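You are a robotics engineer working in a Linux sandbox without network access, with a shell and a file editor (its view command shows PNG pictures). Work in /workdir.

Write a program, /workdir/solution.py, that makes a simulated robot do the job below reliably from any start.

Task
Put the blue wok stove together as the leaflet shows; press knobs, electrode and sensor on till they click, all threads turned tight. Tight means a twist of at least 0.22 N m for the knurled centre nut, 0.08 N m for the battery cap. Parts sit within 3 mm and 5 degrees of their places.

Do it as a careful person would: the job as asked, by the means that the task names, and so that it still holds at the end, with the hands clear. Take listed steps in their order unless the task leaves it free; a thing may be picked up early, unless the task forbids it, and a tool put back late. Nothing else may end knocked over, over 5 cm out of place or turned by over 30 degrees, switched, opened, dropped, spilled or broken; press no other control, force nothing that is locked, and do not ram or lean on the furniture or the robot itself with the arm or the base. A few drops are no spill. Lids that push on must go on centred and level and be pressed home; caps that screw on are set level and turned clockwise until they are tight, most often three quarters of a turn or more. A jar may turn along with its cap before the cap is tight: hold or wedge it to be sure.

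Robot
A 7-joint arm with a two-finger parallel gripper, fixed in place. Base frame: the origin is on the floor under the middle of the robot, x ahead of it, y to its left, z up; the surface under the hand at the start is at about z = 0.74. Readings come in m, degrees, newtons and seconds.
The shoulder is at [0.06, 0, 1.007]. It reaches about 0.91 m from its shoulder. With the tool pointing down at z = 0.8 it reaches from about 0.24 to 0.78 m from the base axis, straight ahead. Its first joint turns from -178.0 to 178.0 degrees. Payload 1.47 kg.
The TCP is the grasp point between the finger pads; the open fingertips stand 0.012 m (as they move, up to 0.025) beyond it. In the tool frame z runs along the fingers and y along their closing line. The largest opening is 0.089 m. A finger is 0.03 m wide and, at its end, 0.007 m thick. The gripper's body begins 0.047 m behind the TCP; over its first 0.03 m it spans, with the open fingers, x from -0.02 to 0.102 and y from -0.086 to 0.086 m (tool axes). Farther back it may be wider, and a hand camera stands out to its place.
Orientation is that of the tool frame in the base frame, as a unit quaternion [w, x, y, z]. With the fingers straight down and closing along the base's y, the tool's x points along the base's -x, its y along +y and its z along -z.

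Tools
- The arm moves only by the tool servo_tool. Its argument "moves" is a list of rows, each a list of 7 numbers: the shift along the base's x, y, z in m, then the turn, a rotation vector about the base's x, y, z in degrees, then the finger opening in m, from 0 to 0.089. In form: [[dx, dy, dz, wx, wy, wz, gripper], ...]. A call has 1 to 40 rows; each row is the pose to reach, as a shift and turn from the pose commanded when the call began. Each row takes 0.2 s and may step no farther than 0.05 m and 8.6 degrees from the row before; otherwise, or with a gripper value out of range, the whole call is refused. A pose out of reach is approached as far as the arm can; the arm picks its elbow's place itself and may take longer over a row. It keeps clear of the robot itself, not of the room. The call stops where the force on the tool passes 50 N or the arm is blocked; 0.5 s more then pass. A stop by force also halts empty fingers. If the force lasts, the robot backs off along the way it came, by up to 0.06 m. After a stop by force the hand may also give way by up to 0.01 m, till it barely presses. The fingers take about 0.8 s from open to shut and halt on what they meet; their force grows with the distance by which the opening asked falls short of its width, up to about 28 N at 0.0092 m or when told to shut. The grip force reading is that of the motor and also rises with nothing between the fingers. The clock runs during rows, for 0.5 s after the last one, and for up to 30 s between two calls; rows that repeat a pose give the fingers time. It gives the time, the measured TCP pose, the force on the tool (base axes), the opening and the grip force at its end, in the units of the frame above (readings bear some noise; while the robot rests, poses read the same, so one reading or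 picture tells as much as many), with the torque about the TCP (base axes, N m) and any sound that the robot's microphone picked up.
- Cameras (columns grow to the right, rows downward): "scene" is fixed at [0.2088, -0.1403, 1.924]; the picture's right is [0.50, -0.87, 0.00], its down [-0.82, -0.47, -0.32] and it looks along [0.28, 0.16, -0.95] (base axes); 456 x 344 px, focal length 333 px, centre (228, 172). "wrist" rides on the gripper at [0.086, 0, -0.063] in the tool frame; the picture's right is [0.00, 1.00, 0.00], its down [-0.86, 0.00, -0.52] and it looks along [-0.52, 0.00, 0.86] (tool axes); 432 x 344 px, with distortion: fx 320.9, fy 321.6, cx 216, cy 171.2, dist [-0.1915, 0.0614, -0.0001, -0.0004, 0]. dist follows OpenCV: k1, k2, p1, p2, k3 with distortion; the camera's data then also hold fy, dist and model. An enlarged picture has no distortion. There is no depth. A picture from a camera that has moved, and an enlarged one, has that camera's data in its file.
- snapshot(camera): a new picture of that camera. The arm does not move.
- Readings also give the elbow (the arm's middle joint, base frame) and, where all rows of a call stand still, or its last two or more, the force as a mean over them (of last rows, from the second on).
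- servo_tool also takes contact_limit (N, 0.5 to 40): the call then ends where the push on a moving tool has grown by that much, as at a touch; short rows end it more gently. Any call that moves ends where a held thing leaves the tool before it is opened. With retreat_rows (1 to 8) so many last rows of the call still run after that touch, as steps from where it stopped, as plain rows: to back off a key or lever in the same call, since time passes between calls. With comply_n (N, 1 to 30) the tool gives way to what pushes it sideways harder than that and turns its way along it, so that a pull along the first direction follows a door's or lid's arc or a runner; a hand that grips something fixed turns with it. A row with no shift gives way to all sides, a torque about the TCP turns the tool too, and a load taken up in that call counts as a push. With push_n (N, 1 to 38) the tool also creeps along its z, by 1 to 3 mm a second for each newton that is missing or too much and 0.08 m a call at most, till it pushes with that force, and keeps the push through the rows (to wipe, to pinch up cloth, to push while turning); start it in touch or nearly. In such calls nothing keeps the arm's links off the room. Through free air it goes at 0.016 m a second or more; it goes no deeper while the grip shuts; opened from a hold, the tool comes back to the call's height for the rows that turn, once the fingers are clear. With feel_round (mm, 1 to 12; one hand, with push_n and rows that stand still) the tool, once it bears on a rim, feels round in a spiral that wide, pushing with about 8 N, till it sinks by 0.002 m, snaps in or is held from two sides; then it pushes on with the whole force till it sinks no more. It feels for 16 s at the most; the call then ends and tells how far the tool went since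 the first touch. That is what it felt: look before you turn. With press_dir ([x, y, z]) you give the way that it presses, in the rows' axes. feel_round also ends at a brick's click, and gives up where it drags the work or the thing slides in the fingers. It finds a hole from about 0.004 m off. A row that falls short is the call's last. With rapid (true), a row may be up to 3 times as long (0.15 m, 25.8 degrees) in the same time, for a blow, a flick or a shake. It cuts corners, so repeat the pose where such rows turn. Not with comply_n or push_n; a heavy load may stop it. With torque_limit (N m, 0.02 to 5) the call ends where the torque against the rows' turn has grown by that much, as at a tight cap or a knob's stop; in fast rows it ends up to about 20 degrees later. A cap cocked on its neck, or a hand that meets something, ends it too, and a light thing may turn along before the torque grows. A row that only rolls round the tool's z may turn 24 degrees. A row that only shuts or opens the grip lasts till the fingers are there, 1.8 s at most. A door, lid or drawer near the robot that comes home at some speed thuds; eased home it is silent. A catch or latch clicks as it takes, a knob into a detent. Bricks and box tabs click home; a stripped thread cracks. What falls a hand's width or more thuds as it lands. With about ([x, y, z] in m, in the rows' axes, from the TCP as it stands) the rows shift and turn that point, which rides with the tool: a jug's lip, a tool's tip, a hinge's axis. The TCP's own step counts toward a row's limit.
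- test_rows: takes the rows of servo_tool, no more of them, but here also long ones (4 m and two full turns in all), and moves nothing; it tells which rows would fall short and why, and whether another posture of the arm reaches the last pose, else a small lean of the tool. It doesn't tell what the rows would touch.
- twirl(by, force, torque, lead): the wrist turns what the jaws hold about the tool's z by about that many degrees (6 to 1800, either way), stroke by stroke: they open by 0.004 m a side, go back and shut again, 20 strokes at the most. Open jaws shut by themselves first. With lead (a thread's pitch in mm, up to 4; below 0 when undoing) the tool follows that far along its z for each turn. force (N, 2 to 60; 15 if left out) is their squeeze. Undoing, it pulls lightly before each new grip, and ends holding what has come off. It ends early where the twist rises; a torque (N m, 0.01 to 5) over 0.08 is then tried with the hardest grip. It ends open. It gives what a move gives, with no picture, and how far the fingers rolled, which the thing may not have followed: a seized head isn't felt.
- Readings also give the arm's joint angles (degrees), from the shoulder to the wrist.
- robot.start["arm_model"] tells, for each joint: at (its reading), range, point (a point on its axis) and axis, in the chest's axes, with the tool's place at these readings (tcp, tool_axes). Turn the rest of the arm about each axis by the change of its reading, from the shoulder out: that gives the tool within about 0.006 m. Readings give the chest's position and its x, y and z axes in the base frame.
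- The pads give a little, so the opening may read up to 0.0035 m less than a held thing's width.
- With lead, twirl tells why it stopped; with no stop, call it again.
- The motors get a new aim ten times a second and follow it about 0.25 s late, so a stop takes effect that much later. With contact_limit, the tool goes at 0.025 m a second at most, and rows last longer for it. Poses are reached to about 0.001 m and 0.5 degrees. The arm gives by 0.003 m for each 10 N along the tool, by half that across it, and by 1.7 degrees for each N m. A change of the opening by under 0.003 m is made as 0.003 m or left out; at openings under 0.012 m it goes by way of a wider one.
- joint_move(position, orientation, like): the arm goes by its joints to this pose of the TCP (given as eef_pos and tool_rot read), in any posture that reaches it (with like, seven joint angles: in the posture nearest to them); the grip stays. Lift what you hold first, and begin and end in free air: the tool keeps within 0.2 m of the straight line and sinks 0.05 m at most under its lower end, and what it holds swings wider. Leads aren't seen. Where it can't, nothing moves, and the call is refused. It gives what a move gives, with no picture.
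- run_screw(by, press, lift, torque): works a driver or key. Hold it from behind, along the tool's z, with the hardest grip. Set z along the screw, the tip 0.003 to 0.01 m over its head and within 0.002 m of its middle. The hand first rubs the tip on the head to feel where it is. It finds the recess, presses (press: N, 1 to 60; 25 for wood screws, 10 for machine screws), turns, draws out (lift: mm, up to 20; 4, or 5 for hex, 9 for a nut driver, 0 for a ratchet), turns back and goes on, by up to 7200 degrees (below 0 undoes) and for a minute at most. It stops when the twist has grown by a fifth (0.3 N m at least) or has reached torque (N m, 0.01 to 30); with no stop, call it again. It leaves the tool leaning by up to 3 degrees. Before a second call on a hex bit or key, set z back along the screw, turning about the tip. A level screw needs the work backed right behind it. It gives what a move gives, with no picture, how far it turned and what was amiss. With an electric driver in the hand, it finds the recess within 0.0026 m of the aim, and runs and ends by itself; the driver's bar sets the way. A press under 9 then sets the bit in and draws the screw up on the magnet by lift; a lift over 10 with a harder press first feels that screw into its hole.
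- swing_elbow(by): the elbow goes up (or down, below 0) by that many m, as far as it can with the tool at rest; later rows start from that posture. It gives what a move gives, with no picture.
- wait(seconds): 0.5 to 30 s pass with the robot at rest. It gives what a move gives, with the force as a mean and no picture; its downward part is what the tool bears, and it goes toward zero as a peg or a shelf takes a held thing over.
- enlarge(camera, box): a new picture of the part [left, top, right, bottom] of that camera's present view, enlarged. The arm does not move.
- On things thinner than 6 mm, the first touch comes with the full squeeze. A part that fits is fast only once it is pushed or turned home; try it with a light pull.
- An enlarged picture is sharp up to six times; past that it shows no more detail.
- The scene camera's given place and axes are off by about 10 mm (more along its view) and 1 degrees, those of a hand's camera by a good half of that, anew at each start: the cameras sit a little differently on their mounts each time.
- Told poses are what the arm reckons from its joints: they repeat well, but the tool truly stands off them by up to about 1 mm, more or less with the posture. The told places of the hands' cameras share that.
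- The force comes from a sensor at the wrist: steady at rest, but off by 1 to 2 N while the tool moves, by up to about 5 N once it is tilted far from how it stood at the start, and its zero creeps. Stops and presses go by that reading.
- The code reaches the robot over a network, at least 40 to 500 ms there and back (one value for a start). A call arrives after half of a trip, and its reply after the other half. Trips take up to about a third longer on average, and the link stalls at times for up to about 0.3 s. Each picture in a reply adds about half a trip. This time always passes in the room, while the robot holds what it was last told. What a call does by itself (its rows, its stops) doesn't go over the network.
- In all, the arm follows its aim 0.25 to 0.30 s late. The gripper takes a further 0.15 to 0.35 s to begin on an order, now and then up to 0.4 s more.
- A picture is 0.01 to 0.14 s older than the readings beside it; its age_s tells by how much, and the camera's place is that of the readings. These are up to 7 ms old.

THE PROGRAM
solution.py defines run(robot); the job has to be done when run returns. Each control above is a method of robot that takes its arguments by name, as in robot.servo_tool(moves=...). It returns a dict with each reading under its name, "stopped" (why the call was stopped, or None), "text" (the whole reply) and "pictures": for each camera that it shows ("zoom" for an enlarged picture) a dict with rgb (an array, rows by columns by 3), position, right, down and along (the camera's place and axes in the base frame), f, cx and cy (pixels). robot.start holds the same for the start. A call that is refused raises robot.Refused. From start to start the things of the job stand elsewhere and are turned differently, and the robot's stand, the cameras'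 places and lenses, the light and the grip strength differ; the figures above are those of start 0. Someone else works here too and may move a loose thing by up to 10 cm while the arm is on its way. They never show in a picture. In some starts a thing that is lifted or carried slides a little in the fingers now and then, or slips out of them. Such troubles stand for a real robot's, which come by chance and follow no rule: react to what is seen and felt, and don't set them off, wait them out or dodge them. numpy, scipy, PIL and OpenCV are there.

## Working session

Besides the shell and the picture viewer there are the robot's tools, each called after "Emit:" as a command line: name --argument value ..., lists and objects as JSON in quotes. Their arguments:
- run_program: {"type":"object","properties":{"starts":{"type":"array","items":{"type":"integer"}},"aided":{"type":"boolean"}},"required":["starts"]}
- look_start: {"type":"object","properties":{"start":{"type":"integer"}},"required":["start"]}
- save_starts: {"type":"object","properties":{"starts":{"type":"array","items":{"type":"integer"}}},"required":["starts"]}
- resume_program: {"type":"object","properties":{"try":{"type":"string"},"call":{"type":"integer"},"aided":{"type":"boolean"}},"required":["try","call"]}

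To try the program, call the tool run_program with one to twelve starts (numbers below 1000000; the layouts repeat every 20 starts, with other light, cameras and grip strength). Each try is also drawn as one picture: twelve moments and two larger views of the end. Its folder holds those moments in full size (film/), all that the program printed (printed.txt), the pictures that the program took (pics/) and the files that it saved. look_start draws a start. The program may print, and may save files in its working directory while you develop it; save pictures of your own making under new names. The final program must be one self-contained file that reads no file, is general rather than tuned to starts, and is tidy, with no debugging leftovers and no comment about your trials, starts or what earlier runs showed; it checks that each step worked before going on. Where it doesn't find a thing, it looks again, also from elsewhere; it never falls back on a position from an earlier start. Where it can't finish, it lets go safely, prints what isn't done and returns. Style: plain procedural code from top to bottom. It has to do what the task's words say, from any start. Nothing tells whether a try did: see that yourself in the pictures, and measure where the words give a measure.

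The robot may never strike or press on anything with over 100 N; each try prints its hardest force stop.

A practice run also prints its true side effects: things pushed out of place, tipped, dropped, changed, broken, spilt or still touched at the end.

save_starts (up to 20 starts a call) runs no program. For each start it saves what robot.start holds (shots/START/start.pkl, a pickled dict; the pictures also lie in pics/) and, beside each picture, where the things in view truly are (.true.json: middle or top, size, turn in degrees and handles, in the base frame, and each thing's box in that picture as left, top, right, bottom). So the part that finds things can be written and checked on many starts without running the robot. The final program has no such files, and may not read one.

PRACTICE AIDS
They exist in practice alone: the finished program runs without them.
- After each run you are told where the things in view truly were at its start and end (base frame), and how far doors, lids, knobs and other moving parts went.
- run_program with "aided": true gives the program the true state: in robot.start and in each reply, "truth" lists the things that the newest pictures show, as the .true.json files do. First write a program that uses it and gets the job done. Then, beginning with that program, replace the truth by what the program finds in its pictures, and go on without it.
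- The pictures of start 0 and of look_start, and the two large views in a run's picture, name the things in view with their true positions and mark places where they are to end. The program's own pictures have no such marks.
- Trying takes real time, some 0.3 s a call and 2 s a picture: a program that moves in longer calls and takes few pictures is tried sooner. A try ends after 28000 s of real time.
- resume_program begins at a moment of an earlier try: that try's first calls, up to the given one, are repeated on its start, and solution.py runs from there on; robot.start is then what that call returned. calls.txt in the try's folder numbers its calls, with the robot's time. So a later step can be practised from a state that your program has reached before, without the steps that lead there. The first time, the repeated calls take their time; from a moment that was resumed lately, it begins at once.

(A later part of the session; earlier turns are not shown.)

```bash
cd /workdir && cat src/p3*.py; cat src/dbg.py
```

```text
# ---------------------------------------------------------------------------------------------
# Moving the arm and taking pictures
# ---------------------------------------------------------------------------------------------

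SHOULDER = np.array([60.0, 0.0, 1007.0])
DOWN = np.diag([-1.0, 1.0, -1.0])
WIDE_OPEN = 88.0

# What the program knows: the robot's last readings, its camera, and where the things are.
state = SimpleNamespace()


def note(reply):
    """Keep the readings of a reply."""
    w, x, y, z = reply["tool_rot"]
    state.told_place = np.array(reply["eef_pos"]) * 1000
    state.hand = pose(state.told_place - state.offset,
                      axes=Rotation.from_quat([x, y, z, w]).as_matrix())
    state.opening = reply["width"] * 1000
    state.clicked |= "snap" in reply["text"] or "click" in reply["text"]
    state.slipped |= "left the tool" in reply["text"]
    state.force = np.array(reply["ft_force"])  #DBG
    state.reply = reply  #DBG
    log_call(reply)  #DBG
    if len(reply['text'].split('\n')) and any(k in reply['text'] for k in ('sound', 'heard', 'click', 'thud', 'crack')): trace('   HEARD', [l for l in reply['text'].split('\n') if any(k in l for k in ('sound', 'heard', 'click', 'thud', 'crack'))])  #DBG
    if reply.get('stopped') and 'as was asked' not in reply['stopped'] and 'torque asked' not in reply['stopped']: trace('   stopped:', reply['stopped'], state.force)  #DBG
    return reply


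def bearing(place):
    """The direction in which the shoulder sees a place."""
    return heading(place[:2] - SHOULDER[:2])


def hand_yaw(hand):
    return heading(hand[:3, 1]) - 90


def hand_axes(yaw, lean):
    """The fingers point down, then lean backwards about their closing line, and turn by yaw."""
    return turn([0, 0, yaw]) @ turn([0, lean, 0]) @ DOWN


def wrist_roll(hand):
    """The hand's yaw from the arm's plane; the last joint cannot take it through zero."""
    return (hand_yaw(hand) - bearing(apply(hand, [0, 0, -247]))) % 360


def spare_reach(hand):
    """How much farther the arm could stretch with the hand held like this."""
    along = hand[:3, 2]
    flange = apply(hand, [0, 0, -247]) - SHOULDER
    out = towards(heading(flange))
    out = out - along * (out @ along)
    return 648.8 - float(length(flange - 76 * out / length(out)))


def reachable(hand):
    nearest = length(apply(hand, [[0, 0, 0], [0, 0, -247], [100, 0, -90]])[:, :2]).min()
    return spare_reach(hand) > 6 and 10 < wrist_roll(hand) < 350 and nearest > 215


def within_reach(hand):
    """A pose drawn in towards the robot as far as the arm's length demands."""
    return pose(-towards(bearing(hand[:3, 3])) * 1.2 * max(0, 4 - spare_reach(hand))) @ hand


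def follow(path, **options):
    """Lead the tool through some poses, a row or more to each, until something stops it."""
    while True:
        path = [hand for a, b in zip([state.hand] + path, path) for hand in line(a, b, 49, 8.4)]
        rows = []
        while len(rows) < min(len(path), 40):
            aim = path[len(rows)]
            change = turn_between(state.hand, aim)
            if length(change) > 165:
                break
            rows.append([*((aim - state.hand)[:3, 3] / 1000), *change, state.asked / 1000])
        reply = note(state.robot.servo_tool(moves=np.array(rows).tolist(), **options))
        reached, path = path[len(rows) - 1], path[len(rows):]
        if reply["stopped"] or not path or not arrived(reached, 4):
            return reply


def arrived(target, within):
    return (length((state.hand - target)[:3, 3]) < within
            and length(turn_between(state.hand, target)) < within / 3)


def line(start, end, stride, swivel=7.0):
    """Poses at most a stride and a swivel apart on the straight way from one pose to another."""
    shift, change = (end - start)[:3, 3], turn_between(start, end)
    count = int(max(1, np.ceil(length(shift) / stride), np.ceil(length(change) / swivel)))
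    return [pose(start[:3, 3] + shift * t, axes=turn(change * t) @ start[:3, :3])
            for t in np.arange(1, count + 1) / count]


def move(target, stride=30.0, **options):
    return follow(line(state.hand, target, stride), **options)


def move_exactly(target):
    """Go straight to a pose, and make up for what the arm then still lacks."""
    for _ in range(3):
        reply = follow(line(state.hand, target, 20) + [target])
        if reply["stopped"] or arrived(target, 0.45):
            break
    return arrived(target, 2)


def set_opening(opening):
    state.asked = float(np.clip(opening, 0, WIDE_OPEN))
    return follow([state.hand])


def holding():
    return state.asked == 0 and state.opening > 2 and not state.slipped


def grip_unchanged():
    """Whether the fingers stand as when they shut; a part that tips in them pries them apart."""
    return holding() and abs(state.opening - state.shut_on) < 2.5


def swing(target):
    """Go by the joints to a pose high in the air, with the elbow over the arm's plane."""
    x, y, z, w = Rotation.from_matrix(target[:3, :3]).as_quat()
    like = [bearing(apply(target, [0, 0, -247])), 10, 0, 90, 0, 70, 180 - wrist_roll(target)]
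    try:
        note(state.robot.joint_move(position=((target[:3, 3] + state.offset) / 1000).tolist(),
                                    orientation=[float(w), float(x), float(y), float(z)],
                                    like=[float(angle) for angle in like]))
    except state.robot.Refused:
        return False
    return arrived(target, 6)


def arc(start, end):
    """Poses on a way round the robot that keeps within reach and within the wrist's range."""
    polar = []
    for hand in (start, end):
        place, yaw = hand[:3, 3], hand_yaw(hand)
        roll = wrist_roll(hand) + wrap(yaw - bearing(place) - wrist_roll(hand))
        lean = turn_between(pose(axes=DOWN), pose(yaw=-yaw) @ hand)
        radius = length(place[:2] - SHOULDER[:2])
        polar.append(np.array([bearing(place), radius, place[2], roll, *lean]))
    fine = []
    for t in np.linspace(0, 1, 240):
        angle, radius, height, roll, *lean = polar[0] + (polar[1] - polar[0]) * t
        place = SHOULDER * [1, 1, 0] + radius * towards(angle) + [0, 0, height]
        fine.append(within_reach(pose(place, angle + roll, turn(lean) @ DOWN)))
    effort = np.cumsum([0] + [max(length((b - a)[:3, 3]) / 42, length(turn_between(a, b)) / 7.2)
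                              for a, b in zip(fine, fine[1:])])
    if effort[-1] <= 2:
        return line(fine[0], fine[-1], 40)
    marks = np.r_[0.4, np.arange(1.1, effort[-1] - 1, 0.95), effort[-1] - 0.9, effort[-1] - 0.3]
    return [fine[np.searchsorted(effort, mark)] for mark in marks] + line(fine[-2], fine[-1], 40)


def clearance(hand, opening, cloud):
    """The least distance, up to 25, between the hand and the table or a cloud of points."""
    boxes = np.vstack([finger_boxes(opening), BODY_BOXES])
    local = (cloud - hand[:3, 3]) @ hand[:3, :3]
    x, y, z = local.T
    by_fingers, by_body = (np.abs(x) < 41) & (z < 50), (np.abs(x) < 135) & (z < -22)
    local = local[(np.abs(y) < 115) & (by_fingers | by_body)]
    outside = np.maximum(boxes[:, 0] - local[:, None], local[:, None] - boxes[:, 1])
    gaps = np.sqrt(np.einsum("ijk,ijk->ij", *[np.maximum(outside, 0)] * 2))
    lowest = (boxes * hand[2, :3]).min(1).sum(1).min() + hand[2, 3]
    return float(min(gaps.min(initial=25), 8 * (lowest - TABLE)))


def cloud_without(name=None):
    """Points on all the known things but one."""
    return np.vstack([np.zeros((0, 3))] + [apply(thing.frame, thing.form.hull)
                                           for key, thing in state.things.items() if key != name])


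def travel(target, carried=None):
    """Go up, across and down to a pose, high enough for the hand and what it carries."""
    cloud = cloud_without(carried)
    load = np.zeros((1, 3))
    if carried:
        load = apply(state.in_hand, state.things[carried].form.hull)
        load = load[some(len(load), 150)]
    for height in max(state.hand[2, 3], target[2, 3]) + np.arange(0, 300, 15):
        start, end = (raised(hand, height - hand[2, 3]) for hand in (state.hand, target))
        way = arc(start, end)
        if all(passes(hand, load, cloud) for hand in way[1:-1]):
            break
    trace('   travel at', round(height - TABLE), len(way))  #DBG
    up = line(state.hand, start, 20 if carried else 35) if height > state.hand[2, 3] + 1 else []
    down = line(end, target, 30) if height > target[2, 3] + 1 else []
    up, way, down = ([within_reach(hand) for hand in leg] for leg in (up, way, down))
    for leg in (up, way, down + [target]) if carried else [up + way + down + [target]]:
        if leg and (follow(leg)["stopped"] or (carried and not grip_unchanged())):
            trace('   INTERRUPTED', vec(inverse(target) @ state.hand), state.opening)  #DBG
            return False
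    if not arrived(target, 2): trace('   NOT ARRIVED', vec(inverse(target) @ state.hand), state.reply['joint angles'])  #DBG
    return arrived(target, 4)


def rise_clear():
    """Take the hand up, well over everything on the table."""
    height = TABLE + 330 - state.hand[2, 3]
    if height > 0:
        follow([within_reach(hand) for hand in line(state.hand, raised(state.hand, height), 30)])


def passes(hand, load, cloud):
    """Whether the hand and its load keep well over everything near them."""
    points = apply(hand, load)
    low, high = points.min(0) - 45, points.max(0) + 45
    under = ((cloud[:, :2] > low[:2]) & (cloud[:, :2] < high[:2])).all(1)
    return (cloud[under, 2].max(initial=TABLE) < points[:, 2].min() - 30
            and clearance(hand, max(state.opening, state.asked), cloud) > 20)


def take_picture(box):
    """An enlarged picture from the wrist; its camera's place also tells the hand's pose finely."""
    picture = state.robot.enlarge(camera="wrist", box=[float(edge) for edge in box])
    state.truth = picture.get('truth')  #DBG
    picture = picture["pictures"]["zoom"]
    state.hand = told_camera(picture) @ inverse(CAMERA_MOUNT)
    state.offset = state.told_place - state.hand[:3, 3]
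    picture["opening"] = state.opening
    record(picture)  #DBG
    return picture


def ready(picture):
    return new_shot(picture, state.calibration, state.wood)


def quarter_pictures():
    width, height = state.picture_size
    return [take_picture([x * width, y * height, (x + 0.53) * width, (y + 0.53) * height])
            for x in (0.001, 0.469) for y in (0.001, 0.469)]


def look(points=None, margin=0.0):
    """A picture of the whole view, or enlarged to hold some points with a margin round them."""
    half = state.picture_size / 2 - 1
    centre = state.picture_size / 2
    if points is not None:
        seen = apply(inverse(state.hand @ CAMERA_MOUNT @ state.calibration), points)
        depth = np.maximum(seen[:, 2:], 30)
        rays = seen[:, :2] / depth
        pixels = centre + state.focal * rays / (1 + 0.17 * (rays ** 2).sum(1, keepdims=True))
        pad = margin * state.focal / depth.min() + 4
        low, high = np.maximum(pixels.min(0) - pad, 0), np.minimum(pixels.max(0) + pad, 2 * centre)
        half = half * np.clip(((high - low) / 2 / half).max(), 0.17, 1)
        centre = np.clip((low + high) / 2, half + 0.5, 2 * centre - half - 0.5)
    return ready(take_picture([*(centre - half), *(centre + half)]))


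def look_at(name, margin=10.0):
    thing = state.things[name]
    return look(apply(thing.frame, thing.form.hull), margin)


def viewpoint(place, distance, yaw, lean):
    """The hand's pose from which its camera looks at a place from a distance."""
    camera = pose(axes=hand_axes(yaw, lean)) @ CAMERA_MOUNT
    return pose(place - camera[:3, 2] * distance - camera[:3, 3], axes=hand_axes(yaw, lean))



# ---- debugging (not part of the final program)
import pickle, time, resource
np.set_printoptions(precision=2, suppress=True, linewidth=200)
_LOG = dict(pictures=[], kept=[], lines=[])
_TRUE = {'wok stove body': 'stove', 'drip pan': 'pan', 'air collar': 'collar', 'burner body': 'burner', 'large flame ring': 'large ring', 'small flame ring': 'small ring', 'burner cap': 'burner cap', 'wind shield': 'shield', 'igniter battery': 'battery', 'pan support': 'support', 'knurled centre nut': 'nut', 'spark electrode': 'electrode', 'flame sensor': 'sensor', 'battery cap': 'battery cap', 'valve knob': 'knob'}
def vec(T): return np.r_[T[:3, 3], Rotation.from_matrix(T[:3, :3]).as_rotvec(degrees=True)]
def trace(*a):
    with open('trace.txt', 'a') as f: print(*a, file=f)
def log_call(r):
    import sys
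    f = sys._getframe(2); who = []
    while f and len(who) < 5: who.append(f.f_code.co_name); f = f.f_back
    with open('replies.txt', 'a') as o: print(r['clock'], '<'.join(w for w in who if w not in ('follow', 'move')), np.round(vec(state.hand)[:3] - [0, 0, TABLE], 1), round(hand_yaw(state.hand)), r['ft_force'], r['wrist_torque'], round(state.opening, 1), (r.get('stopped') or '')[:110], file=o)
def record(picture):
    _LOG['pictures'].append(None)
    with open('pictures.pkl', 'ab') as f: f.write(pickle.dumps(dict(picture, truth=state.truth, cal=state.calibration, wood=getattr(state, 'wood', None), things={k: t.frame for k, t in state.things.items()})))
def keep(shot, label, things):
    _LOG['kept'].append((len(_LOG['pictures']) - 1, label, [([k for k, v in SHAPES.items() if v is f][0], T) for f, T in things]))
def truth_gap(name, frame):
    mid = apply(frame, SHAPES[kind_of(name)].middle)
    c = [t for t in state.truth or [] if _TRUE.get(t['name']) == kind_of(name)]
    if not c: return ''
    t = min(c, key=lambda t: length(np.array(t['centre']) * 1000 - mid))
    return 'TRUE %s tilt %s z %s' % (np.array(t['centre']) * 1000 - mid, t['tilt'], [round(z * 1000 - TABLE) for z in t['foot_top_z']])
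class Stop(Exception): pass
def peek(name):
    if state.truth is None: return ''
    r = state.robot.snapshot(camera='scene')
    return [(np.round(np.array(t['centre']) * 1000 - [0, 0, TABLE]), 'tilt', t['tilt']) for t in r.get('truth') or [] if _TRUE.get(t['name']) == kind_of(name)]
def finale():
    if state.truth is None or 'stove' not in state.things: return
    stove = state.things['stove'].frame
    swing(viewpoint(apply(stove, [-35, 0, 50]), 400, bearing(stove[:3, 3]) + 180, 20))
    T = {(t['name'], tuple(t['centre'])): t for cam in ('scene', 'wrist') for t in state.robot.snapshot(camera=cam).get('truth') or []}.values()
    c = [np.array(t['centre']) * 1000 for t in T if t['name'] == 'wok stove body'][0]
    frame = pose((*(c + 26 * stove[:3, 0])[:2], TABLE), heading(stove[:3, 0]))
    out = []
    for name, place in PLACES.items():
        mid = apply(frame @ place, SHAPES[kind_of(name)].middle)
        c = [t for t in T if _TRUE.get(t['name']) == kind_of(name)]
        if not c: out.append(name + ':?'); continue
        t = min(c, key=lambda t: length(np.array(t['centre']) * 1000 - mid))
        d = np.array(t['centre']) * 1000 - mid
        if length(d) > 1.9 or t['tilt'] > 1: out.append('%s:%s/%s' % (name, np.round(d, 1).tolist(), t['tilt']))
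    trace('FINAL', ' '.join(out))
_run = run
def run(robot):
    import traceback
    try: _run(robot)
    except Stop as e:
        trace('STOP', e); print('STOP', e)
    except Exception:
        trace(traceback.format_exc()); print('CRASH', traceback.format_exc()[-600:])
    finally:
        trace('END', state.reply['clock'], 'cpu', round(time.process_time()), 'MB', resource.getrusage(0).ru_maxrss // 1024)
        pickle.dump(_LOG, open('log.pkl', 'wb'))
```

```bash
cd /workdir && cat src/p4*.py
```

```text
# ---------------------------------------------------------------------------------------------
# Finding the things, and how the camera sits on the hand
# ---------------------------------------------------------------------------------------------

# The agreement from which a thing counts as found. Squat parts show less well on their sides,
# and many dark strips look a little like a fallen support.
FOUND = 0.35
FOUND_LYING = {"collar": 0.25, "nut": 0.25, "knob": 0.25, "support": 0.5}
ALL_ROUND = np.arange(0, 360, 8)
ON_TABLE = pose((0, 0, TABLE))
LOOSE_KINDS = ["shield", "pan", "burner", "large ring", "small ring", "knob", "nut", "collar",
               "battery", "burner cap", "battery cap"]
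COPIES = {"knob": 3, "support": 4}


def names_of(kind):
    return [f"{kind} {n + 1}" for n in range(COPIES[kind])] if kind in COPIES else [kind]


def kind_of(name):
    return name.rstrip(" 0123456789")


def is_flat(name):
    return kind_of(name) == "support"


def has_toppled(frame):
    return tilt(frame) > 45


def remember(name, frame):
    kind = kind_of(name)
    form = SHAPES[f"lying {kind}" if kind in TOPPLING and has_toppled(frame) else kind]
    state.things[name] = SimpleNamespace(form=form, frame=frame)


def neighbours(name, frame):
    """The other known things that may hide some of a thing at a pose."""
    radius = SHAPES[kind_of(name)].radius
    return [(thing.form, thing.frame) for key, thing in state.things.items()
            if key not in (name, "leaflet")
            and length((thing.frame - frame)[:2, 3]) < thing.form.radius + radius + 110]


def from_above(place, distance=580):
    """Four pictures of the table round a place, or none if the arm cannot get there."""
    angle = bearing(place)
    if not swing(viewpoint([*place[:2], TABLE], distance, angle + 180, 31.2)):
        return []
    return quarter_pictures()


def table_bearing():
    """The direction of the blue things in the scene camera's picture."""
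    picture = state.robot.snapshot(camera="scene")["pictures"]["scene"]
    shot = new_shot(picture, np.eye(4), wood_tint([picture]))
    places = grid(spread(900, 8), spread(900, 8), [TABLE])
    places = places[np.abs(length(places[:, :2] - SHOULDER[:2]) - 525) < 275]
    places = places[in_picture(shot, project(shot, places))]
    blue = places[sample(shot.paints[BLUE], project(shot, places)[:, None])[:, 0] > 128]
    return float(np.median([bearing(place) for place in blue])) if len(blue) else 0.0


def survey(middle, turns=(-54, -18, 18, 54), radius=520):
    """Sets of pictures from a row of places over the table."""
    views = [from_above(SHOULDER + radius * towards(middle + angle)) for angle in turns]
    return [view for view in views if view]


def stove_in(shots, guess):
    """The stove's pose as one view shows it, free to lean and rise, and its agreement."""
    form = SHAPES["stove"]
    frame, _ = settle(form, guess, shots, (), 24, 3, spread(21, 3))
    frame = fit(form, frame, shots, (10, 10, 15, 1, 1, 2), reaches=(12, 8, 4))
    return frame, float(agreement(form, frame, shots)[0])


def find_stove(views):
    """The stove's rough pose in a survey, or None."""
    form = SHAPES["stove"]
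    shots = [shot for view in views for shot in view]
    for guess in likely_poses(form, ON_TABLE, ALL_ROUND, shots, 3, SHOULDER, 850):
        view = min(views, key=lambda view: length((view[0].camera - guess)[:2, 3]))
        frame, score = stove_in(view, guess)
        trace('stove', vec(frame), score)  #DBG
        if score > 0.45:
            return pose((*frame[:2, 3], TABLE), heading(frame[:3, 0]))
    return None


def calibrate(views, guess):
    """Find how the camera sits on the hand from views of the stove; gives the stove's pose."""
    form = SHAPES["stove"]
    corners = grid((-150, 100), (-100, 100), [55])
    seen = []
    for view in views:
        if visible_share(view, form, guess) > 0.7:
            frame, score = stove_in(view, guess)
            trace('  view', vec(frame), score)  #DBG
            if score > 0.45:
                seen.append((view, apply(inverse(view[0].camera) @ frame, corners)))
    if len(seen) < 3:
        return None

    def misfits(change):
        stove = apply(guess @ step([*change[:2], 0, 0, 0, change[2]]), corners)
        gaps = [apply(view[0].told @ step(change[3:]), points) - stove for view, points in seen]
        return np.r_[np.ravel(gaps), change[3:] / [4, 4, 8, 0.7, 0.7, 0.7]]

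    change = least_squares(misfits, np.zeros(9), loss="soft_l1").x
    shots = [shot for view, _ in seen for shot in view]
    for shot in shots:
        shot.camera = shot.told @ step(change[3:])
    frame = fit(form, guess @ step([*change[:2], 0, 0, 0, change[2]]), shots, (5, 5, 0, 0, 0, 2),
                reaches=(6, 4, 3, 2), camera_freedom=(5, 5, 9, 1, 1, 1))
    state.calibration = inverse(shots[0].told) @ shots[0].camera
    for view in views:
        for shot in view:
            shot.camera = shot.told @ state.calibration
    trace('calibrated', change[3:], vec(state.calibration), vec(frame), agreement(form, frame, shots))  #DBG
    return frame if agreement(form, frame, shots)[0] > 0.5 else None


def visible_share(shots, form, frame):
    points = apply(frame, form.hull[some(len(form.hull), 200)])
    return np.any([visible(shot, points, ()) for shot in shots], 0).mean()


def views_round(stove):
    """Sets of close pictures of the stove from four sides."""
    middle = apply(stove, [-35, 0, 50])
    views = []
    for roll in (45, 135, 225, 315):
        if swing(viewpoint(middle, 310, bearing(middle) + roll, 0)):
            views.append([ready(picture) for picture in quarter_pictures()])
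    return views


def unoccupied(name, frame):
    """Whether no other known thing stands where a thing is thought to be.

    A support fills too little of its box for this to tell.
    """
    form = SHAPES[kind_of(name)]
    cloud = cloud_without(name)
    cloud = apply(inverse(frame), cloud[cloud[:, 2] < TABLE + 60])
    within = np.abs(cloud - form.middle) < 0.325 * np.ptp(form.hull, axis=0)
    return is_flat(name) or not within[:, np.abs(frame[2, :3]) < 0.7].all(1).any()


def standing_poses(name, shots):
    """The poses, best first, at which pictures show a thing standing on the table."""
    kind = kind_of(name)
    form = SHAPES[kind]
    yaws = {"rack": ALL_ROUND, "holder": ALL_ROUND[ALL_ROUND < 180]}.get(kind, [0])
    count, half, spacing = (8, 8, 2) if form.radius < 50 else (5, 12 if len(yaws) > 1 else 24, 3)
    guesses = likely_poses(form, ON_TABLE, yaws, shots, count, SHOULDER, 950)
    if state.last_seen is not None:
        guesses = likely_poses(form, ON_TABLE, yaws, shots, 4, state.last_seen, 140) + guesses
    found = []
    for guess in guesses:
        if unoccupied(name, guess):
            frame, score = settle(form, guess, shots, neighbours(name, guess), half, spacing,
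                                  (0,) if len(yaws) == 1 else (-6, -3, 0, 3, 6))
            if score > FOUND and unoccupied(name, frame):
                found.append((score, frame))
                if score > 0.65:
                    break
    trace('  found', name, [(vec(frame)[[0, 1, 5]], round(score, 2)) for score, frame in found])  #DBG
    return [frame for _, frame in sorted(found, key=lambda item: -item[0])]


def ways_to_lie(name):
    """The poses of a part that lies on the table with its top towards x."""
    height, rolls = (3, (90, -90)) if is_flat(name) else (SHAPES[kind_of(name)].radius, [0])
    return [pose((0, 0, TABLE + height), axes=turn([0, 90, 0])) @ pose(yaw=roll) for roll in rolls]


def find_toppled(name, shots):
    """See whether pictures show a part on its side better than standing."""
    form, best = SHAPES[f"lying {kind_of(name)}"], FOUND_LYING.get(kind_of(name), FOUND)
    if name in state.things:
        thing = state.things[name]
        others = neighbours(name, thing.frame)
        best = max(best, settle(thing.form, thing.frame, [look_at(name)], others, 3, 1)[1])
    guesses = [guess for rest in ways_to_lie(name)
               for guess in likely_poses(form, rest, ALL_ROUND, shots, 4, SHOULDER, 850)]
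    for guess in guesses:
        if unoccupied(name, guess):
            shot = look(apply(guess, form.hull), 10)
            others = neighbours(name, guess)
            frame, score = settle(form, guess, [shot], others, 10, 1, range(0, 360, 5))
            keep(shot, name + ' toppled', [(form, frame)])  #DBG
            trace('  toppled?', name, apply(frame, form.middle)[:2], round(heading(frame[:3, 2])), round(score, 2), round(best, 2))  #DBG
            if score > best and unoccupied(name, frame):
                best = score
                remember(name, frame)


def open_rack_places():
    """The places in the rack at which no known support stands."""
    rack = state.things.get("rack")
    known = [thing.frame for name, thing in state.things.items() if is_flat(name)]
    return [place for place in RACK_PLACES
            if rack and all(length((rack.frame @ place - other)[:2, 3]) > 15 for other in known)]


def find_supports(shots, names):
    """Find the supports that are in the rack; the first ones also tell which way round it is."""
    rack, form, places = state.things["rack"], SHAPES["support"], open_rack_places()
    frames = [rack.frame, rack.frame @ pose((-44, 0, 0), 180)]
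    ways = []
    for frame in frames if len(places) == len(RACK_PLACES) else frames[:1]:
        found = []
        for place in places:
            others = [(rack.form, frame)]
            others += [(form, frame @ other) for other in RACK_PLACES if other is not place]
            found.append(settle(form, frame @ place, shots, others, 4, 1.3, (-1.5, 1.5)))
        ways.append((frame, sorted(found, key=lambda item: -item[1])[:len(names)]))
    rack.frame, found = max(ways, key=lambda way: sum(score for _, score in way[1]))
    found.sort(key=lambda item: length(item[0][:2, 3] - SHOULDER[:2]))
    for name, (frame, score) in zip(names, found):
        trace('  found', name, vec(frame)[[0, 1, 5]], round(score, 2))  #DBG
        if score > 0.25:
            remember(name, frame)


def find_probes(shots, names):
    """Find the holes of the holder in which the electrode and the sensor stand."""
    holder = state.things["holder"]
    others = [(holder.form, holder.frame)]
    for name in names:
        found = [settle(SHAPES[name], holder.frame @ place, shots, others, 3, 1)
                 for place in HOLDER_PLACES]
        frame, score = max(found, key=lambda item: item[1])
        trace('  found', name, vec(frame)[[0, 1, 5]], round(score, 2))  #DBG
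        if score > 0.3:
            remember(name, frame)


def find_leaflet(shots):
    stove = state.things["stove"].frame[:3, 3]
    form, behind = SHAPES["leaflet"], stove + 270 * towards(bearing(stove))
    for guess in likely_leaflet_poses(shots, bearing(stove) + spread(48, 3), behind, 260):
        frame = fit(form, guess, shots, (20, 20, 0, 0, 0, 5), reaches=(20, 12, 6, 3))
        if agreement(form, frame, shots)[0] > 0.5:
            remember("leaflet", frame)
            trace('  found leaflet', vec(frame)[[0, 1, 5]])  #DBG
            return


def missing(kind=None):
    """The things, or those of one kind, whose places are not known."""
    return [name for name in ["leaflet", "rack", "holder", *PLACES]
            if name not in state.things and kind in (None, kind_of(name))]


def find_stand(name, kinds, find_contents, shots):
    """Find the rack or the holder, which is known by its contents, and find those."""
    wanted = sum((missing(kind) for kind in kinds), [])
    if name in state.things and wanted:
        find_contents(shots, wanted)
    elif name not in state.things:
        for frame in standing_poses(name, shots):
            remember(name, frame)
            find_contents(shots, wanted)
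            if not wanted or any(content in state.things for content in wanted):
                break
            del state.things[name]


def find_things(shots):
    """Search pictures for the things whose places are not known."""
    if missing("leaflet"):
        find_leaflet(shots)
    find_stand("rack", ["support"], find_supports, shots)
    find_stand("holder", SOCKETS, find_probes, shots)
    for kind in LOOSE_KINDS:
        for name in missing(kind):
            for frame in standing_poses(name, shots)[:1]:
                remember(name, frame)


SURVEYS = (((-54, -18, 18, 54), 520), ((-72, -36, 0, 36, 72), 450), ((-45, -10, 25, 60), 570))


def look_over_table():
    """Find the stove, calibrate the camera on it, then find the rest; tells if there is a stove."""
    move(raised(state.hand, max(0, TABLE + 380 - state.hand[2, 3])))
    state.middle = table_bearing()
    views = []
    for turns, radius in SURVEYS:
        pictures = survey(state.middle, turns, radius)
        if not views:
            state.wood = wood_tint(sum(pictures, []))
        views += [[ready(picture) for picture in view] for view in pictures]
        if "stove" not in state.things:
            stove = find_stove(views)
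            if stove is not None:
                stove = calibrate(views + views_round(stove), stove)
            if stove is None:
                continue
            remember("stove", stove)
        find_things(sum(views, []))
        if not missing():
            break
    state.first_places = np.float32([thing.frame[:2, 3] for thing in state.things.values()])
    return "stove" in state.things


def forget_what_has_moved(shots):
    """Forget the loose things that pictures should show where they were, but do not."""
    for name, thing in list(state.things.items()):
        loose = name not in ("stove", "leaflet", *state.fitted)
        if loose and visible_share(shots, thing.form, thing.frame) > 0.8:
            _, score = settle(thing.form, thing.frame, shots, neighbours(name, thing.frame), 3, 1)
            if score < 0.25:
                trace('  MOVED', name, round(score, 2))  #DBG
                del state.things[name]


def shots_over(place):
    """Pictures from high over a place, or from as near to that as the arm gets."""
    radius = np.clip(length(place[:2] - SHOULDER[:2]), 380, 600)
    pictures = from_above(SHOULDER + radius * towards(bearing(place)), 520)
    return [ready(picture) for picture in pictures]


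def locate(name):
    """See to it that a part's place is known: look where it was last, then everywhere."""
    if name in state.things:
        return True
    state.asked = WIDE_OPEN
    rise_clear()
    places = [] if state.last_seen is None else [state.last_seen]
    places += [SHOULDER + radius * towards(state.middle + angle)
               for turns, radius in SURVEYS[:2] for angle in turns]
    for place in places:
        shots = shots_over(place)
        if shots:
            forget_what_has_moved(shots)
            find_things(shots)
            if kind_of(name) in TOPPLING or (is_flat(name) and name not in state.things):
                find_toppled(name, shots)
        if name in state.things:
            return True
    return False


def find_stove_again():
    """Find the stove where it may have been moved to; the parts that are on it have gone along."""
    stove = state.things["stove"]
    state.asked = WIDE_OPEN
    rise_clear()
    shots = shots_over(stove.frame[:3, 3])
    if not shots:
        return False
    guesses = likely_poses(stove.form, ON_TABLE, ALL_ROUND, shots, 3, stove.frame[:3, 3], 220)
    found = []
    for guess in [stove.frame, *guesses]:
        parts = [(state.things[name].form, guess @ PLACES[name]) for name in state.fitted]
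        found.append(settle(stove.form, guess, shots, parts, 15, 1.5, spread(6, 1.5)))
    frame, score = max(found, key=lambda item: item[1])
    trace('  STOVE AGAIN', frame is not None and vec(inverse(stove.frame) @ frame)[[0, 1, 5]], score)  #DBG
    if score > FOUND:
        change = frame @ inverse(stove.frame)
        for thing in [stove] + [state.things[name] for name in state.fitted]:
            thing.frame = change @ thing.frame
        state.stove_in_doubt = False
    return not state.stove_in_doubt
```

```bash
cd /workdir && sed -n 1,400p src/p5*.py
```

```text
# ---------------------------------------------------------------------------------------------
# The parts, and how to hold them
# ---------------------------------------------------------------------------------------------

def part(seat, entry, band, width, wall=0.0, play=6.0, touch=8.0, give=0.0):
    """How a kind of part is handled.

    seat, entry: the height of its foot when it is home, and when it first meets the stove.
    band, width: between which heights over its foot it is gripped, and how wide it is there.
    wall: how far from its axis that is, for a part that is held by its wall.
    play: how much wider the fingers open.
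    touch: the force in N that ends its way down.  give: how far it then is still to be driven.
    """
    return SimpleNamespace(seat=seat, entry=entry, band=band, width=width, wall=wall, play=play,
                           touch=touch, give=give)


PARTS = {
    "pan": part(46, 104, (5, 18), 5.6, wall=63, touch=4),
    "collar": part(49, 104, (3, 18), 30),
    "burner": part(67, 104, (17, 28), 35.5),
    "nut": part(95, 104, (3, 14), 33.6, play=9, give=8),
    "large ring": part(79, 116, (6, 26), 16.8, wall=52.6, touch=5),
    "small ring": part(83, 116, (8, 20), 56, play=4),
    "burner cap": part(109, 116, (2.5, 13), 42),
    "electrode": part(52.3, 64, (22, 42), 13, give=1.5),
    "sensor": part(52.3, 64, (22, 42), 13, give=1.5),
    "shield": part(40, 108, (34, 60), 5.5, wall=94.85, touch=4),
    "support": part(40, 66, (72, 100), 6, touch=5),
    FALLEN: part(40, 66, (58, 74), 20, touch=5),
    "battery": part(40, 72, (35, 50), 14.4),
    "battery cap": part(64, 90, (14, 31), 29.6, play=9, give=4),
    "knob": part(47, 60, (4, 19), 33.4, touch=16),
}
TIGHT = {"nut": 0.32, "battery cap": 0.13}
COVERED = ["pan", "collar", "burner", "nut", "battery"]
PITCH = 2.0
SUPPORT_POISE = -7.0
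UNSEEN_SLIDE = 28
STROKE = 110
ATTEMPTS = 10
LEANS = (0, 7, -7, 14, -14, 20, -20, 26, -26, 32, -32, 38, 44, 50)
SHIFTS = (0, 6, -6, 10, -10)


def spec_of(name):
    return PARTS[kind_of(name)]


def leaflet_order():
    """The parts in the leaflet's order, each with its place on the stove."""
    order = [(name, pose()) for name in ("pan", "collar", "burner", "nut", "large ring",
                                         "small ring", "burner cap")]
    order += [(name, pose((*place, 0))) for name, place in SOCKETS.items()]
    order += [("shield", pose()), *zip(names_of("support"), SLOTS)]
    order += [(name, pose((*TUBE, 0))) for name in ("battery", "battery cap")]
    order += [(name, pose((*place, 0))) for name, place in zip(names_of("knob"), VALVES)]
    return {name: raised(place, spec_of(name).seat) for name, place in order}


PLACES = leaflet_order()


def seat_of(name):
    return state.things["stove"].frame @ PLACES[name]


def grip_on(spec, lean, side, shift, cant):
    """The hand's pose in the frame of a part that it holds; no finger goes under the band."""
    middle, angle = np.mean(spec.band), np.radians(lean)
    depth = (middle - spec.band[0] - 16 * abs(np.sin(angle))) / np.cos(angle)
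    height = middle + (spec.width / 2 + 7) * abs(np.sin(np.radians(cant)))
    return (pose((shift, side * spec.wall, height), axes=hand_axes(0, lean) @ turn([cant, 0, 0]))
            @ pose((0, 0, depth - fingertips(spec.width))))


def pick_opening(spec):
    return spec.width + 14


def rise_over(name):
    """How far the hand must rise from its grip on a part to be clear of it."""
    return state.things[name].form.height - spec_of(name).band[0] + 25


def cloud_near(frame, without):
    cloud = cloud_without(without)
    return cloud[length(cloud[:, :2] - frame[:2, 3]) < 270]


def awkwardness(hand, opening, rise, cloud):
    """A cost for coming down to a pose from a height over it; infinite if that cannot be done."""
    if not (reachable(hand) and reachable(raised(hand, rise))):
        return np.inf
    gap = min(clearance(raised(hand, height), opening, cloud) for height in (0, 30))
    if gap < 0.7:
        return np.inf
    roll = abs(wrist_roll(hand) - 180)
    stretch = max(0, 15 - spare_reach(raised(hand, rise + 30)))
    return 20 / min(gap, 16) + roll / 120 + max(0, roll - 140) / 5 + stretch / 5


def grips_for(spec, cants):
    """The ways to hold a part, with a cost for leaning and for a small hold, cheapest first."""
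    grips = []
    sides, shifts = ((1, -1), [0]) if spec.wall else ([0], SHIFTS)
    for lean, side, shift, cant in grid(LEANS, sides, shifts, cants):
        grip = grip_on(spec, lean, side, shift, cant)
        x, _, z = apply(inverse(grip), grid([0], [0], np.arange(*spec.band, 0.5))).T
        purchase = 0.5 * np.sum((np.abs(x) < 14.5) & (z < fingertips(spec.width)))
        if purchase >= 4:
            grips.append((abs(lean) / 4 + abs(shift) / 4 + abs(cant) + 20 / purchase, grip))
    return sorted(grips, key=lambda item: item[0])


def plan(name, seat, square=False, cants=(0,)):
    """The best hand poses for taking a part and for putting it at a seat, or None."""
    thing, spec = state.things[name], spec_of(name)
    near_thing, near_seat = cloud_near(thing.frame, name), cloud_near(seat, name)
    spins = [pose(yaw=yaw) for yaw in range(0, 360, 5)]
    if is_flat(name):
        spins = [pose((SUPPORT_POISE, 0, 0), yaw) for yaw in (0, 180)]
    best, best_cost = None, np.inf
    for cost, grip in grips_for(spec, cants)[:1 if square else None]:
        if cost + 5 > best_cost:
            break
        picks, puts = ([frame @ spin @ grip for spin in spins] for frame in (thing.frame, seat))
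        pick_costs = np.array([awkwardness(hand, pick_opening(spec), rise_over(name), near_thing)
                               for hand in picks])
        if np.isinf(pick_costs).all():
            continue
        rise = spec.entry - spec.seat + 25
        put_costs = [awkwardness(hand, spec.width + spec.play, rise, near_seat) for hand in puts]
        if square:
            put_costs = np.mean([np.roll(put_costs, n) for n in range(STROKE // 5 + 1)], 0)
        costs = cost + pick_costs[:, None] + put_costs
        if is_flat(name):
            costs[~np.eye(2, dtype=bool)] = np.inf
        if costs.min() < best_cost:
            i, j = np.unravel_index(costs.argmin(), costs.shape)
            best, best_cost = (picks[i], puts[j]), costs.min()
            info = (round(np.degrees(np.arcsin(-grip[0, 2]))), np.sign(grip[1, 3]), round(apply(inverse(grip), [0, 0, np.mean(spec.band)])[0]), round(wrist_roll(picks[i])), round(wrist_roll(puts[j])), round(clearance(picks[i], pick_opening(spec), near_thing), 1), round(clearance(puts[j], spec.width + spec.play, near_seat), 1))  #DBG
    trace('  plan', name, best and [float(x) for x in info], round(best_cost, 1))  #DBG
    return best


def free_spots(name):
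    """Poses on the table for a part to stand at, first those most clear and in easy reach."""
    thing = state.things[name]
    places = grid(spread(700, 15), spread(700, 15)) + SHOULDER[:2]
    table_top = cv2.convexHull(state.first_places)
    places = places[[cv2.pointPolygonTest(table_top, tuple(place), False) > 0 for place in places]]
    room = cKDTree(cloud_without(name)[:, :2]).query(places)[0] - thing.form.radius
    costs = (3 * np.maximum(90 - room, 0) + np.abs(length(places - SHOULDER[:2]) - 450) / 2
             + length(places - thing.frame[:2, 3]) / 10)
    return [pose((*place, TABLE)) for place in places[np.argsort(costs)[:150]]]


# ---------------------------------------------------------------------------------------------
# Picking up and putting down
# ---------------------------------------------------------------------------------------------

def lose_sight_of(name):
    """Forget where a thing is, but keep where to look for it first."""
    state.last_seen = state.things.pop(name).frame[:3, 3]
    trace('  LOST', name, state.last_seen, peek(name))  #DBG


def go_beside(name, frame):
    """Bring the camera to where it sees the face of a support."""
    middle = apply(frame, state.things[name].form.middle)
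    hand = min((viewpoint(middle, 230, heading(frame[:3, 0]) + side, 0) for side in (90, -90)),
               key=lambda hand: abs(wrist_roll(hand) - 180) - 2 * min(0, spare_reach(hand)))
    travel(within_reach(hand))


def inspect(name, seat):
    """Measure how a part stands at a seat, where it may lean or ride up; tells if it is there."""
    thing, flat = state.things[name], is_flat(name)
    thing.frame = seat
    shot = look_at(name, 14)
    others = neighbours(name, seat)
    guesses = [seat @ step([0, 0, 0, 0, angle, 0]) for angle in spread(15 if flat else 0, 1)]
    found = []
    for heights in ([0], range(4, 16, 2 if flat else 1)):
        shifts = grid(spread(5 if flat else 3, 1), spread(3, 1), heights) @ seat[:3, :3].T
        frame = best_pose(thing.form, guesses, [shot], others, shifts)
        frame = fit(thing.form, frame, [shot], (2, 2, 0, 2, 2, 1 if flat else 0), others)
        found.append((frame, agreement(thing.form, frame, [shot], others)[0]))
    home, riding = found
    thing.frame, score = riding if riding[1] > 1.15 * home[1] + 0.02 else home
    trace('  ended' if length((seat - seat_of(name))[:3, 3]) < 5 else '  side', apply(thing.frame, thing.form.middle) - apply(seat, thing.form.middle), round(tilt(thing.frame), 1), round(score, 2), truth_gap(name, thing.frame))  #DBG
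    keep(shot, name + ' ended', [(thing.form, thing.frame)])  #DBG
    return score > 0.25


def inspect_from_behind(name, seat):
    """Take a second look at a part, from the other side."""
    middle = apply(seat, state.things[name].form.middle)
    hands = [viewpoint(middle, 250, hand_yaw(state.hand) + angle, 0) for angle in (180, 120, -120)]
    hand = next(filter(reachable, hands), None)
    return hand is not None and travel(hand) and inspect(name, seat)


def take_hold(name, hand):
    """Come down on a part, see exactly where it is, and shut the fingers on it."""
    thing, spec = state.things[name], spec_of(name)
    grip = inverse(thing.frame) @ hand
    state.asked = pick_opening(spec)
    if is_flat(name) and tilt(thing.frame) < 1:
        go_beside(name, thing.frame)
        if not inspect(name, thing.frame):
            return False
    if not travel(raised(thing.frame @ grip, rise_over(name))):
        return False
    shot = look_at(name)
    others = neighbours(name, thing.frame)
    if is_flat(name):
        frame = fit(thing.form, thing.frame, [shot], (0, 2, 0, 0, 0, 2), others)
    else:
        yaws = spread(12, 3) if has_toppled(thing.frame) else (0,)
        frame, _ = settle(thing.form, thing.frame, [shot], others, 5, 0.7, yaws)
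    score = agreement(thing.form, frame, [shot], others)[0]
    trace('  hover', vec(inverse(thing.frame) @ frame)[[0, 1, 5]], round(score, 2), truth_gap(name, frame))  #DBG
    keep(shot, name + ' hover', [(thing.form, frame)])  #DBG
    if score < 0.2:
        return False
    thing.frame, hand = frame, frame @ grip
    move_exactly(raised(hand, rise_over(name) - 20))
    move(hand, 4, contact_limit=7)
    trace('  down', vec(inverse(hand) @ state.hand), state.force)  #DBG
    if arrived(hand, 3):
        state.slipped = False
        set_opening(0)
        state.shut_on = state.opening
        trace('  shut', round(state.opening, 1), state.force)  #DBG
        if holding() and abs(state.opening - spec.width) < 4:
            return True
    let_go(name)
    return False


def let_go(name, play=None):
    spec = spec_of(name)
    set_opening(max(spec.width, state.opening if holding() else 0) + (play or spec.play))
    if name == FALLEN:
        move(state.hand @ pose((0, 0, -20)), 5)
    move(within_reach(raised(state.hand, rise_over(name))), 10)


def pads():
    return state.hand @ pose((0, 0, 15))


def grasp(name, hand):
    """Take hold of a part, and note how it sits in the fingers."""
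    if not take_hold(name, hand):
        lose_sight_of(name)
        return False
    thing = state.things[name]
    state.taken_from = thing.frame
    if is_flat(name):
        in_hand = inverse(state.hand) @ thing.frame
        face = [0, np.sign(in_hand[1, 1]), 0]
        up = in_hand[:3, 2] * [1, 0, 1] / length(in_hand[[0, 2], 2])
        state.in_hand = pose(in_hand[:3, 3] * [1, 0, 1], axes=np.c_[np.cross(face, up), face, up])
    else:
        shot = look_at(name)
        others = neighbours(name, thing.frame)
        dragged = 8 if spec_of(name).wall else 2
        thing.frame, _ = settle(thing.form, thing.frame, [shot], others, dragged, 0.5)
        state.in_hand = inverse(state.hand) @ thing.frame
        seen, _ = fit_held(name, shot, thing.frame)
        state.seen_in_hand = inverse(state.hand) @ seen
        score = _  #DBG
        trace('  held', vec(inverse(state.taken_from) @ thing.frame)[:2], 'free', vec(state.seen_in_hand @ inverse(state.in_hand)), round(score, 2))  #DBG
        keep(shot, name + ' held', [(thing.form, thing.frame)])  #DBG
    return True


def comes_free(height, force):
    """Lift what is held, unless it is fast; then the hand goes back to where it was."""
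    begin = state.hand
    stopped = move(raised(begin, height), height / 7, contact_limit=force)["stopped"]
    fast = holding() and bool(stopped or state.hand[2, 3] < begin[2, 3] + height / 2)
    if fast:
        trace('  fast after', round(state.hand[2, 3] - begin[2, 3], 1), state.force)  #DBG
        move(begin, 2, contact_limit=force + 5)
    return not fast


def still_held(name):
    """Whether a part is still between the fingers."""
    state.things[name].frame = state.hand @ state.in_hand
    if not holding():
        lose_sight_of(name)
    return holding()


def fit_held(name, shot, guess):
    """The pose near a guess, and its agreement, of a part that can slide between the pads."""
    form = state.things[name].form
    others = neighbours(name, guess)
    frame = fit(form, guess, [shot], (3, 1, 3, 1, 3, 1), others, pads(), reaches=(8, 5, 3, 2))
    return frame, float(agreement(form, frame, [shot], others)[0])


def measure_slide(name, view):
    """See how far a part has slid in the fingers since it was last looked at."""
    thing = state.things[name]
    before = state.hand @ state.seen_in_hand
    swung = [pads() @ step([0, 0, 0, 0, angle, 0]) @ inverse(pads()) @ before
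             for angle in spread(12, 3)]
    shifts = grid(spread(7, 0.7), [0], np.arange(-4, 15, 0.7)) @ state.hand[:3, :3].T
    thing.frame = best_pose(thing.form, swung, [view], neighbours(name, before), shifts)
    shot = look(np.vstack([apply(frame, thing.form.hull) for frame in (before, thing.frame)]), 8)
    unmoved, slid = fit_held(name, shot, before), fit_held(name, shot, thing.frame)
    seen = slid[0] if slid[1] > 1.1 * unmoved[1] + 0.02 else unmoved[0]
    slide = inverse(state.hand) @ seen @ inverse(state.seen_in_hand)
    if length((seen - before)[:3, 3]) > 0.8 or length(turn_between(before, seen)) > 0.8:
        state.in_hand, state.seen_in_hand = slide @ state.in_hand, slide @ state.seen_in_hand
    thing.frame = state.hand @ state.in_hand
    trace('  slide', vec(pose((0, 0, -15)) @ slide @ pose((0, 0, 15))), round(unmoved[1], 2), round(slid[1], 2), truth_gap(name, thing.frame))  #DBG
    keep(shot, name + ' carried', [(thing.form, seen)])  #DBG


def stove_from_here(view):
    """The stove's pose as a picture from close by shows it, or None if it has been moved."""
    stove = state.things["stove"]
    others = neighbours("stove", stove.frame)
    nudges = grid(spread(2, 0.5), spread(2, 0.5), [0])
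    frame = best_pose(stove.form, [stove.frame], [view], others, nudges)
    frame = fit(stove.form, frame, [view], (1, 1, 0, 0, 0, 0.1), others, pose(state.hand[:3, 3]))
    shifts = grid(spread(105, 3), spread(105, 3), [0])
    scores = agreement(stove.form, frame, [view], others, shifts)
    here, elsewhere = scores[length(shifts) < 1].max(), scores[length(shifts) > 5].max()
    trace('  stove', vec(inverse(stove.frame) @ frame)[[0, 1, 5]], round(here, 2), round(here / elsewhere, 2))  #DBG
    keep(view, 'stove', [(stove.form, frame)])  #DBG
    state.stove_in_doubt = here < 1.2 * elsewhere
    return None if state.stove_in_doubt else frame


def feeling_pattern(name, seat):
    """The poses round its seat at which a part is tried in turn, if it meets a rim."""
    if is_flat(name):
        return [seat @ pose((x, y, 0))
                for y in (0, 2, -2) for x in (-1, 2, 5, 8, -4, -7, -10, -13, 11, 14)]
    return [seat] * 2 + [pose(radius * towards(hand_yaw(state.hand) + angle)) @ seat
                         for radius in (1.3, 2.6, 3.9) for angle in (0, 180, 90, 270)]


def hand_for(name, seat):
    """The hand's pose that brings a held part to a seat; a round part keeps its turn."""
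    if not is_flat(name):
        seat = seat @ pose(yaw=heading((inverse(seat) @ state.hand @ state.in_hand)[:3, 0]))
    return seat @ inverse(state.in_hand)


def off_centre(name):
    """Whether a part sits so askew in the fingers that the wrist cannot turn it on its axis."""
    middle = apply(state.in_hand, state.things[name].form.middle)
    return length(middle[:2]) > 1.5 or tilt(state.in_hand) < 177.5


def carry(name, hand, depth):
    """Take a held part to where it hangs over a seat that lies some depth down.

    A support comes down a little outside of that, as its foot may have swung towards the shield.
    """
    over = raised(hand, depth + 22)
    if is_flat(name):
        over = raised(pose(14 * (hand @ state.in_hand)[:3, 0]) @ hand, depth + 3 + UNSEEN_SLIDE)
    arrived_there = travel(over, name)
    return still_held(name) and arrived_there


def settle_in_slot(name, seat):
    """If a slot hems in a held support's foot, let it swing the support upright; tells if so."""
    begin, across, hand = state.hand, seat[:3, 1], hand_for(name, seat)
    pushes = [across @ move(pose(shift * across) @ begin, 2)["ft_force"] for shift in (5, -5)]
    hemmed_in = pushes[1] - pushes[0] > 2.5
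    trace('  hemmed', round(pushes[1] - pushes[0], 1))  #DBG
    move(raised(hand, begin[2, 3] - hand[2, 3]) if hemmed_in else begin, 2)
    if hemmed_in:
        move(raised(hand, -4), 2, contact_limit=spec_of(name).touch)
        trace('  righted', round(state.hand[2, 3] - hand[2, 3], 1))  #DBG
    return hemmed_in


def lower(name, seat, depth, give=0.0):
    """Let a held part down to a seat, trying all round it if the part meets a rim.

    The camera sees only the edge of a held support and cannot tell how it has slid or swung, so
    unless that goes straight home, the hand feels whether its foot is in the slot.
    """
    unseen_slide = UNSEEN_SLIDE if is_flat(name) else 0
    for attempt, aim in enumerate(feeling_pattern(name, seat)):
        if attempt and not is_flat(name):
            measure_slide(name, look())
```

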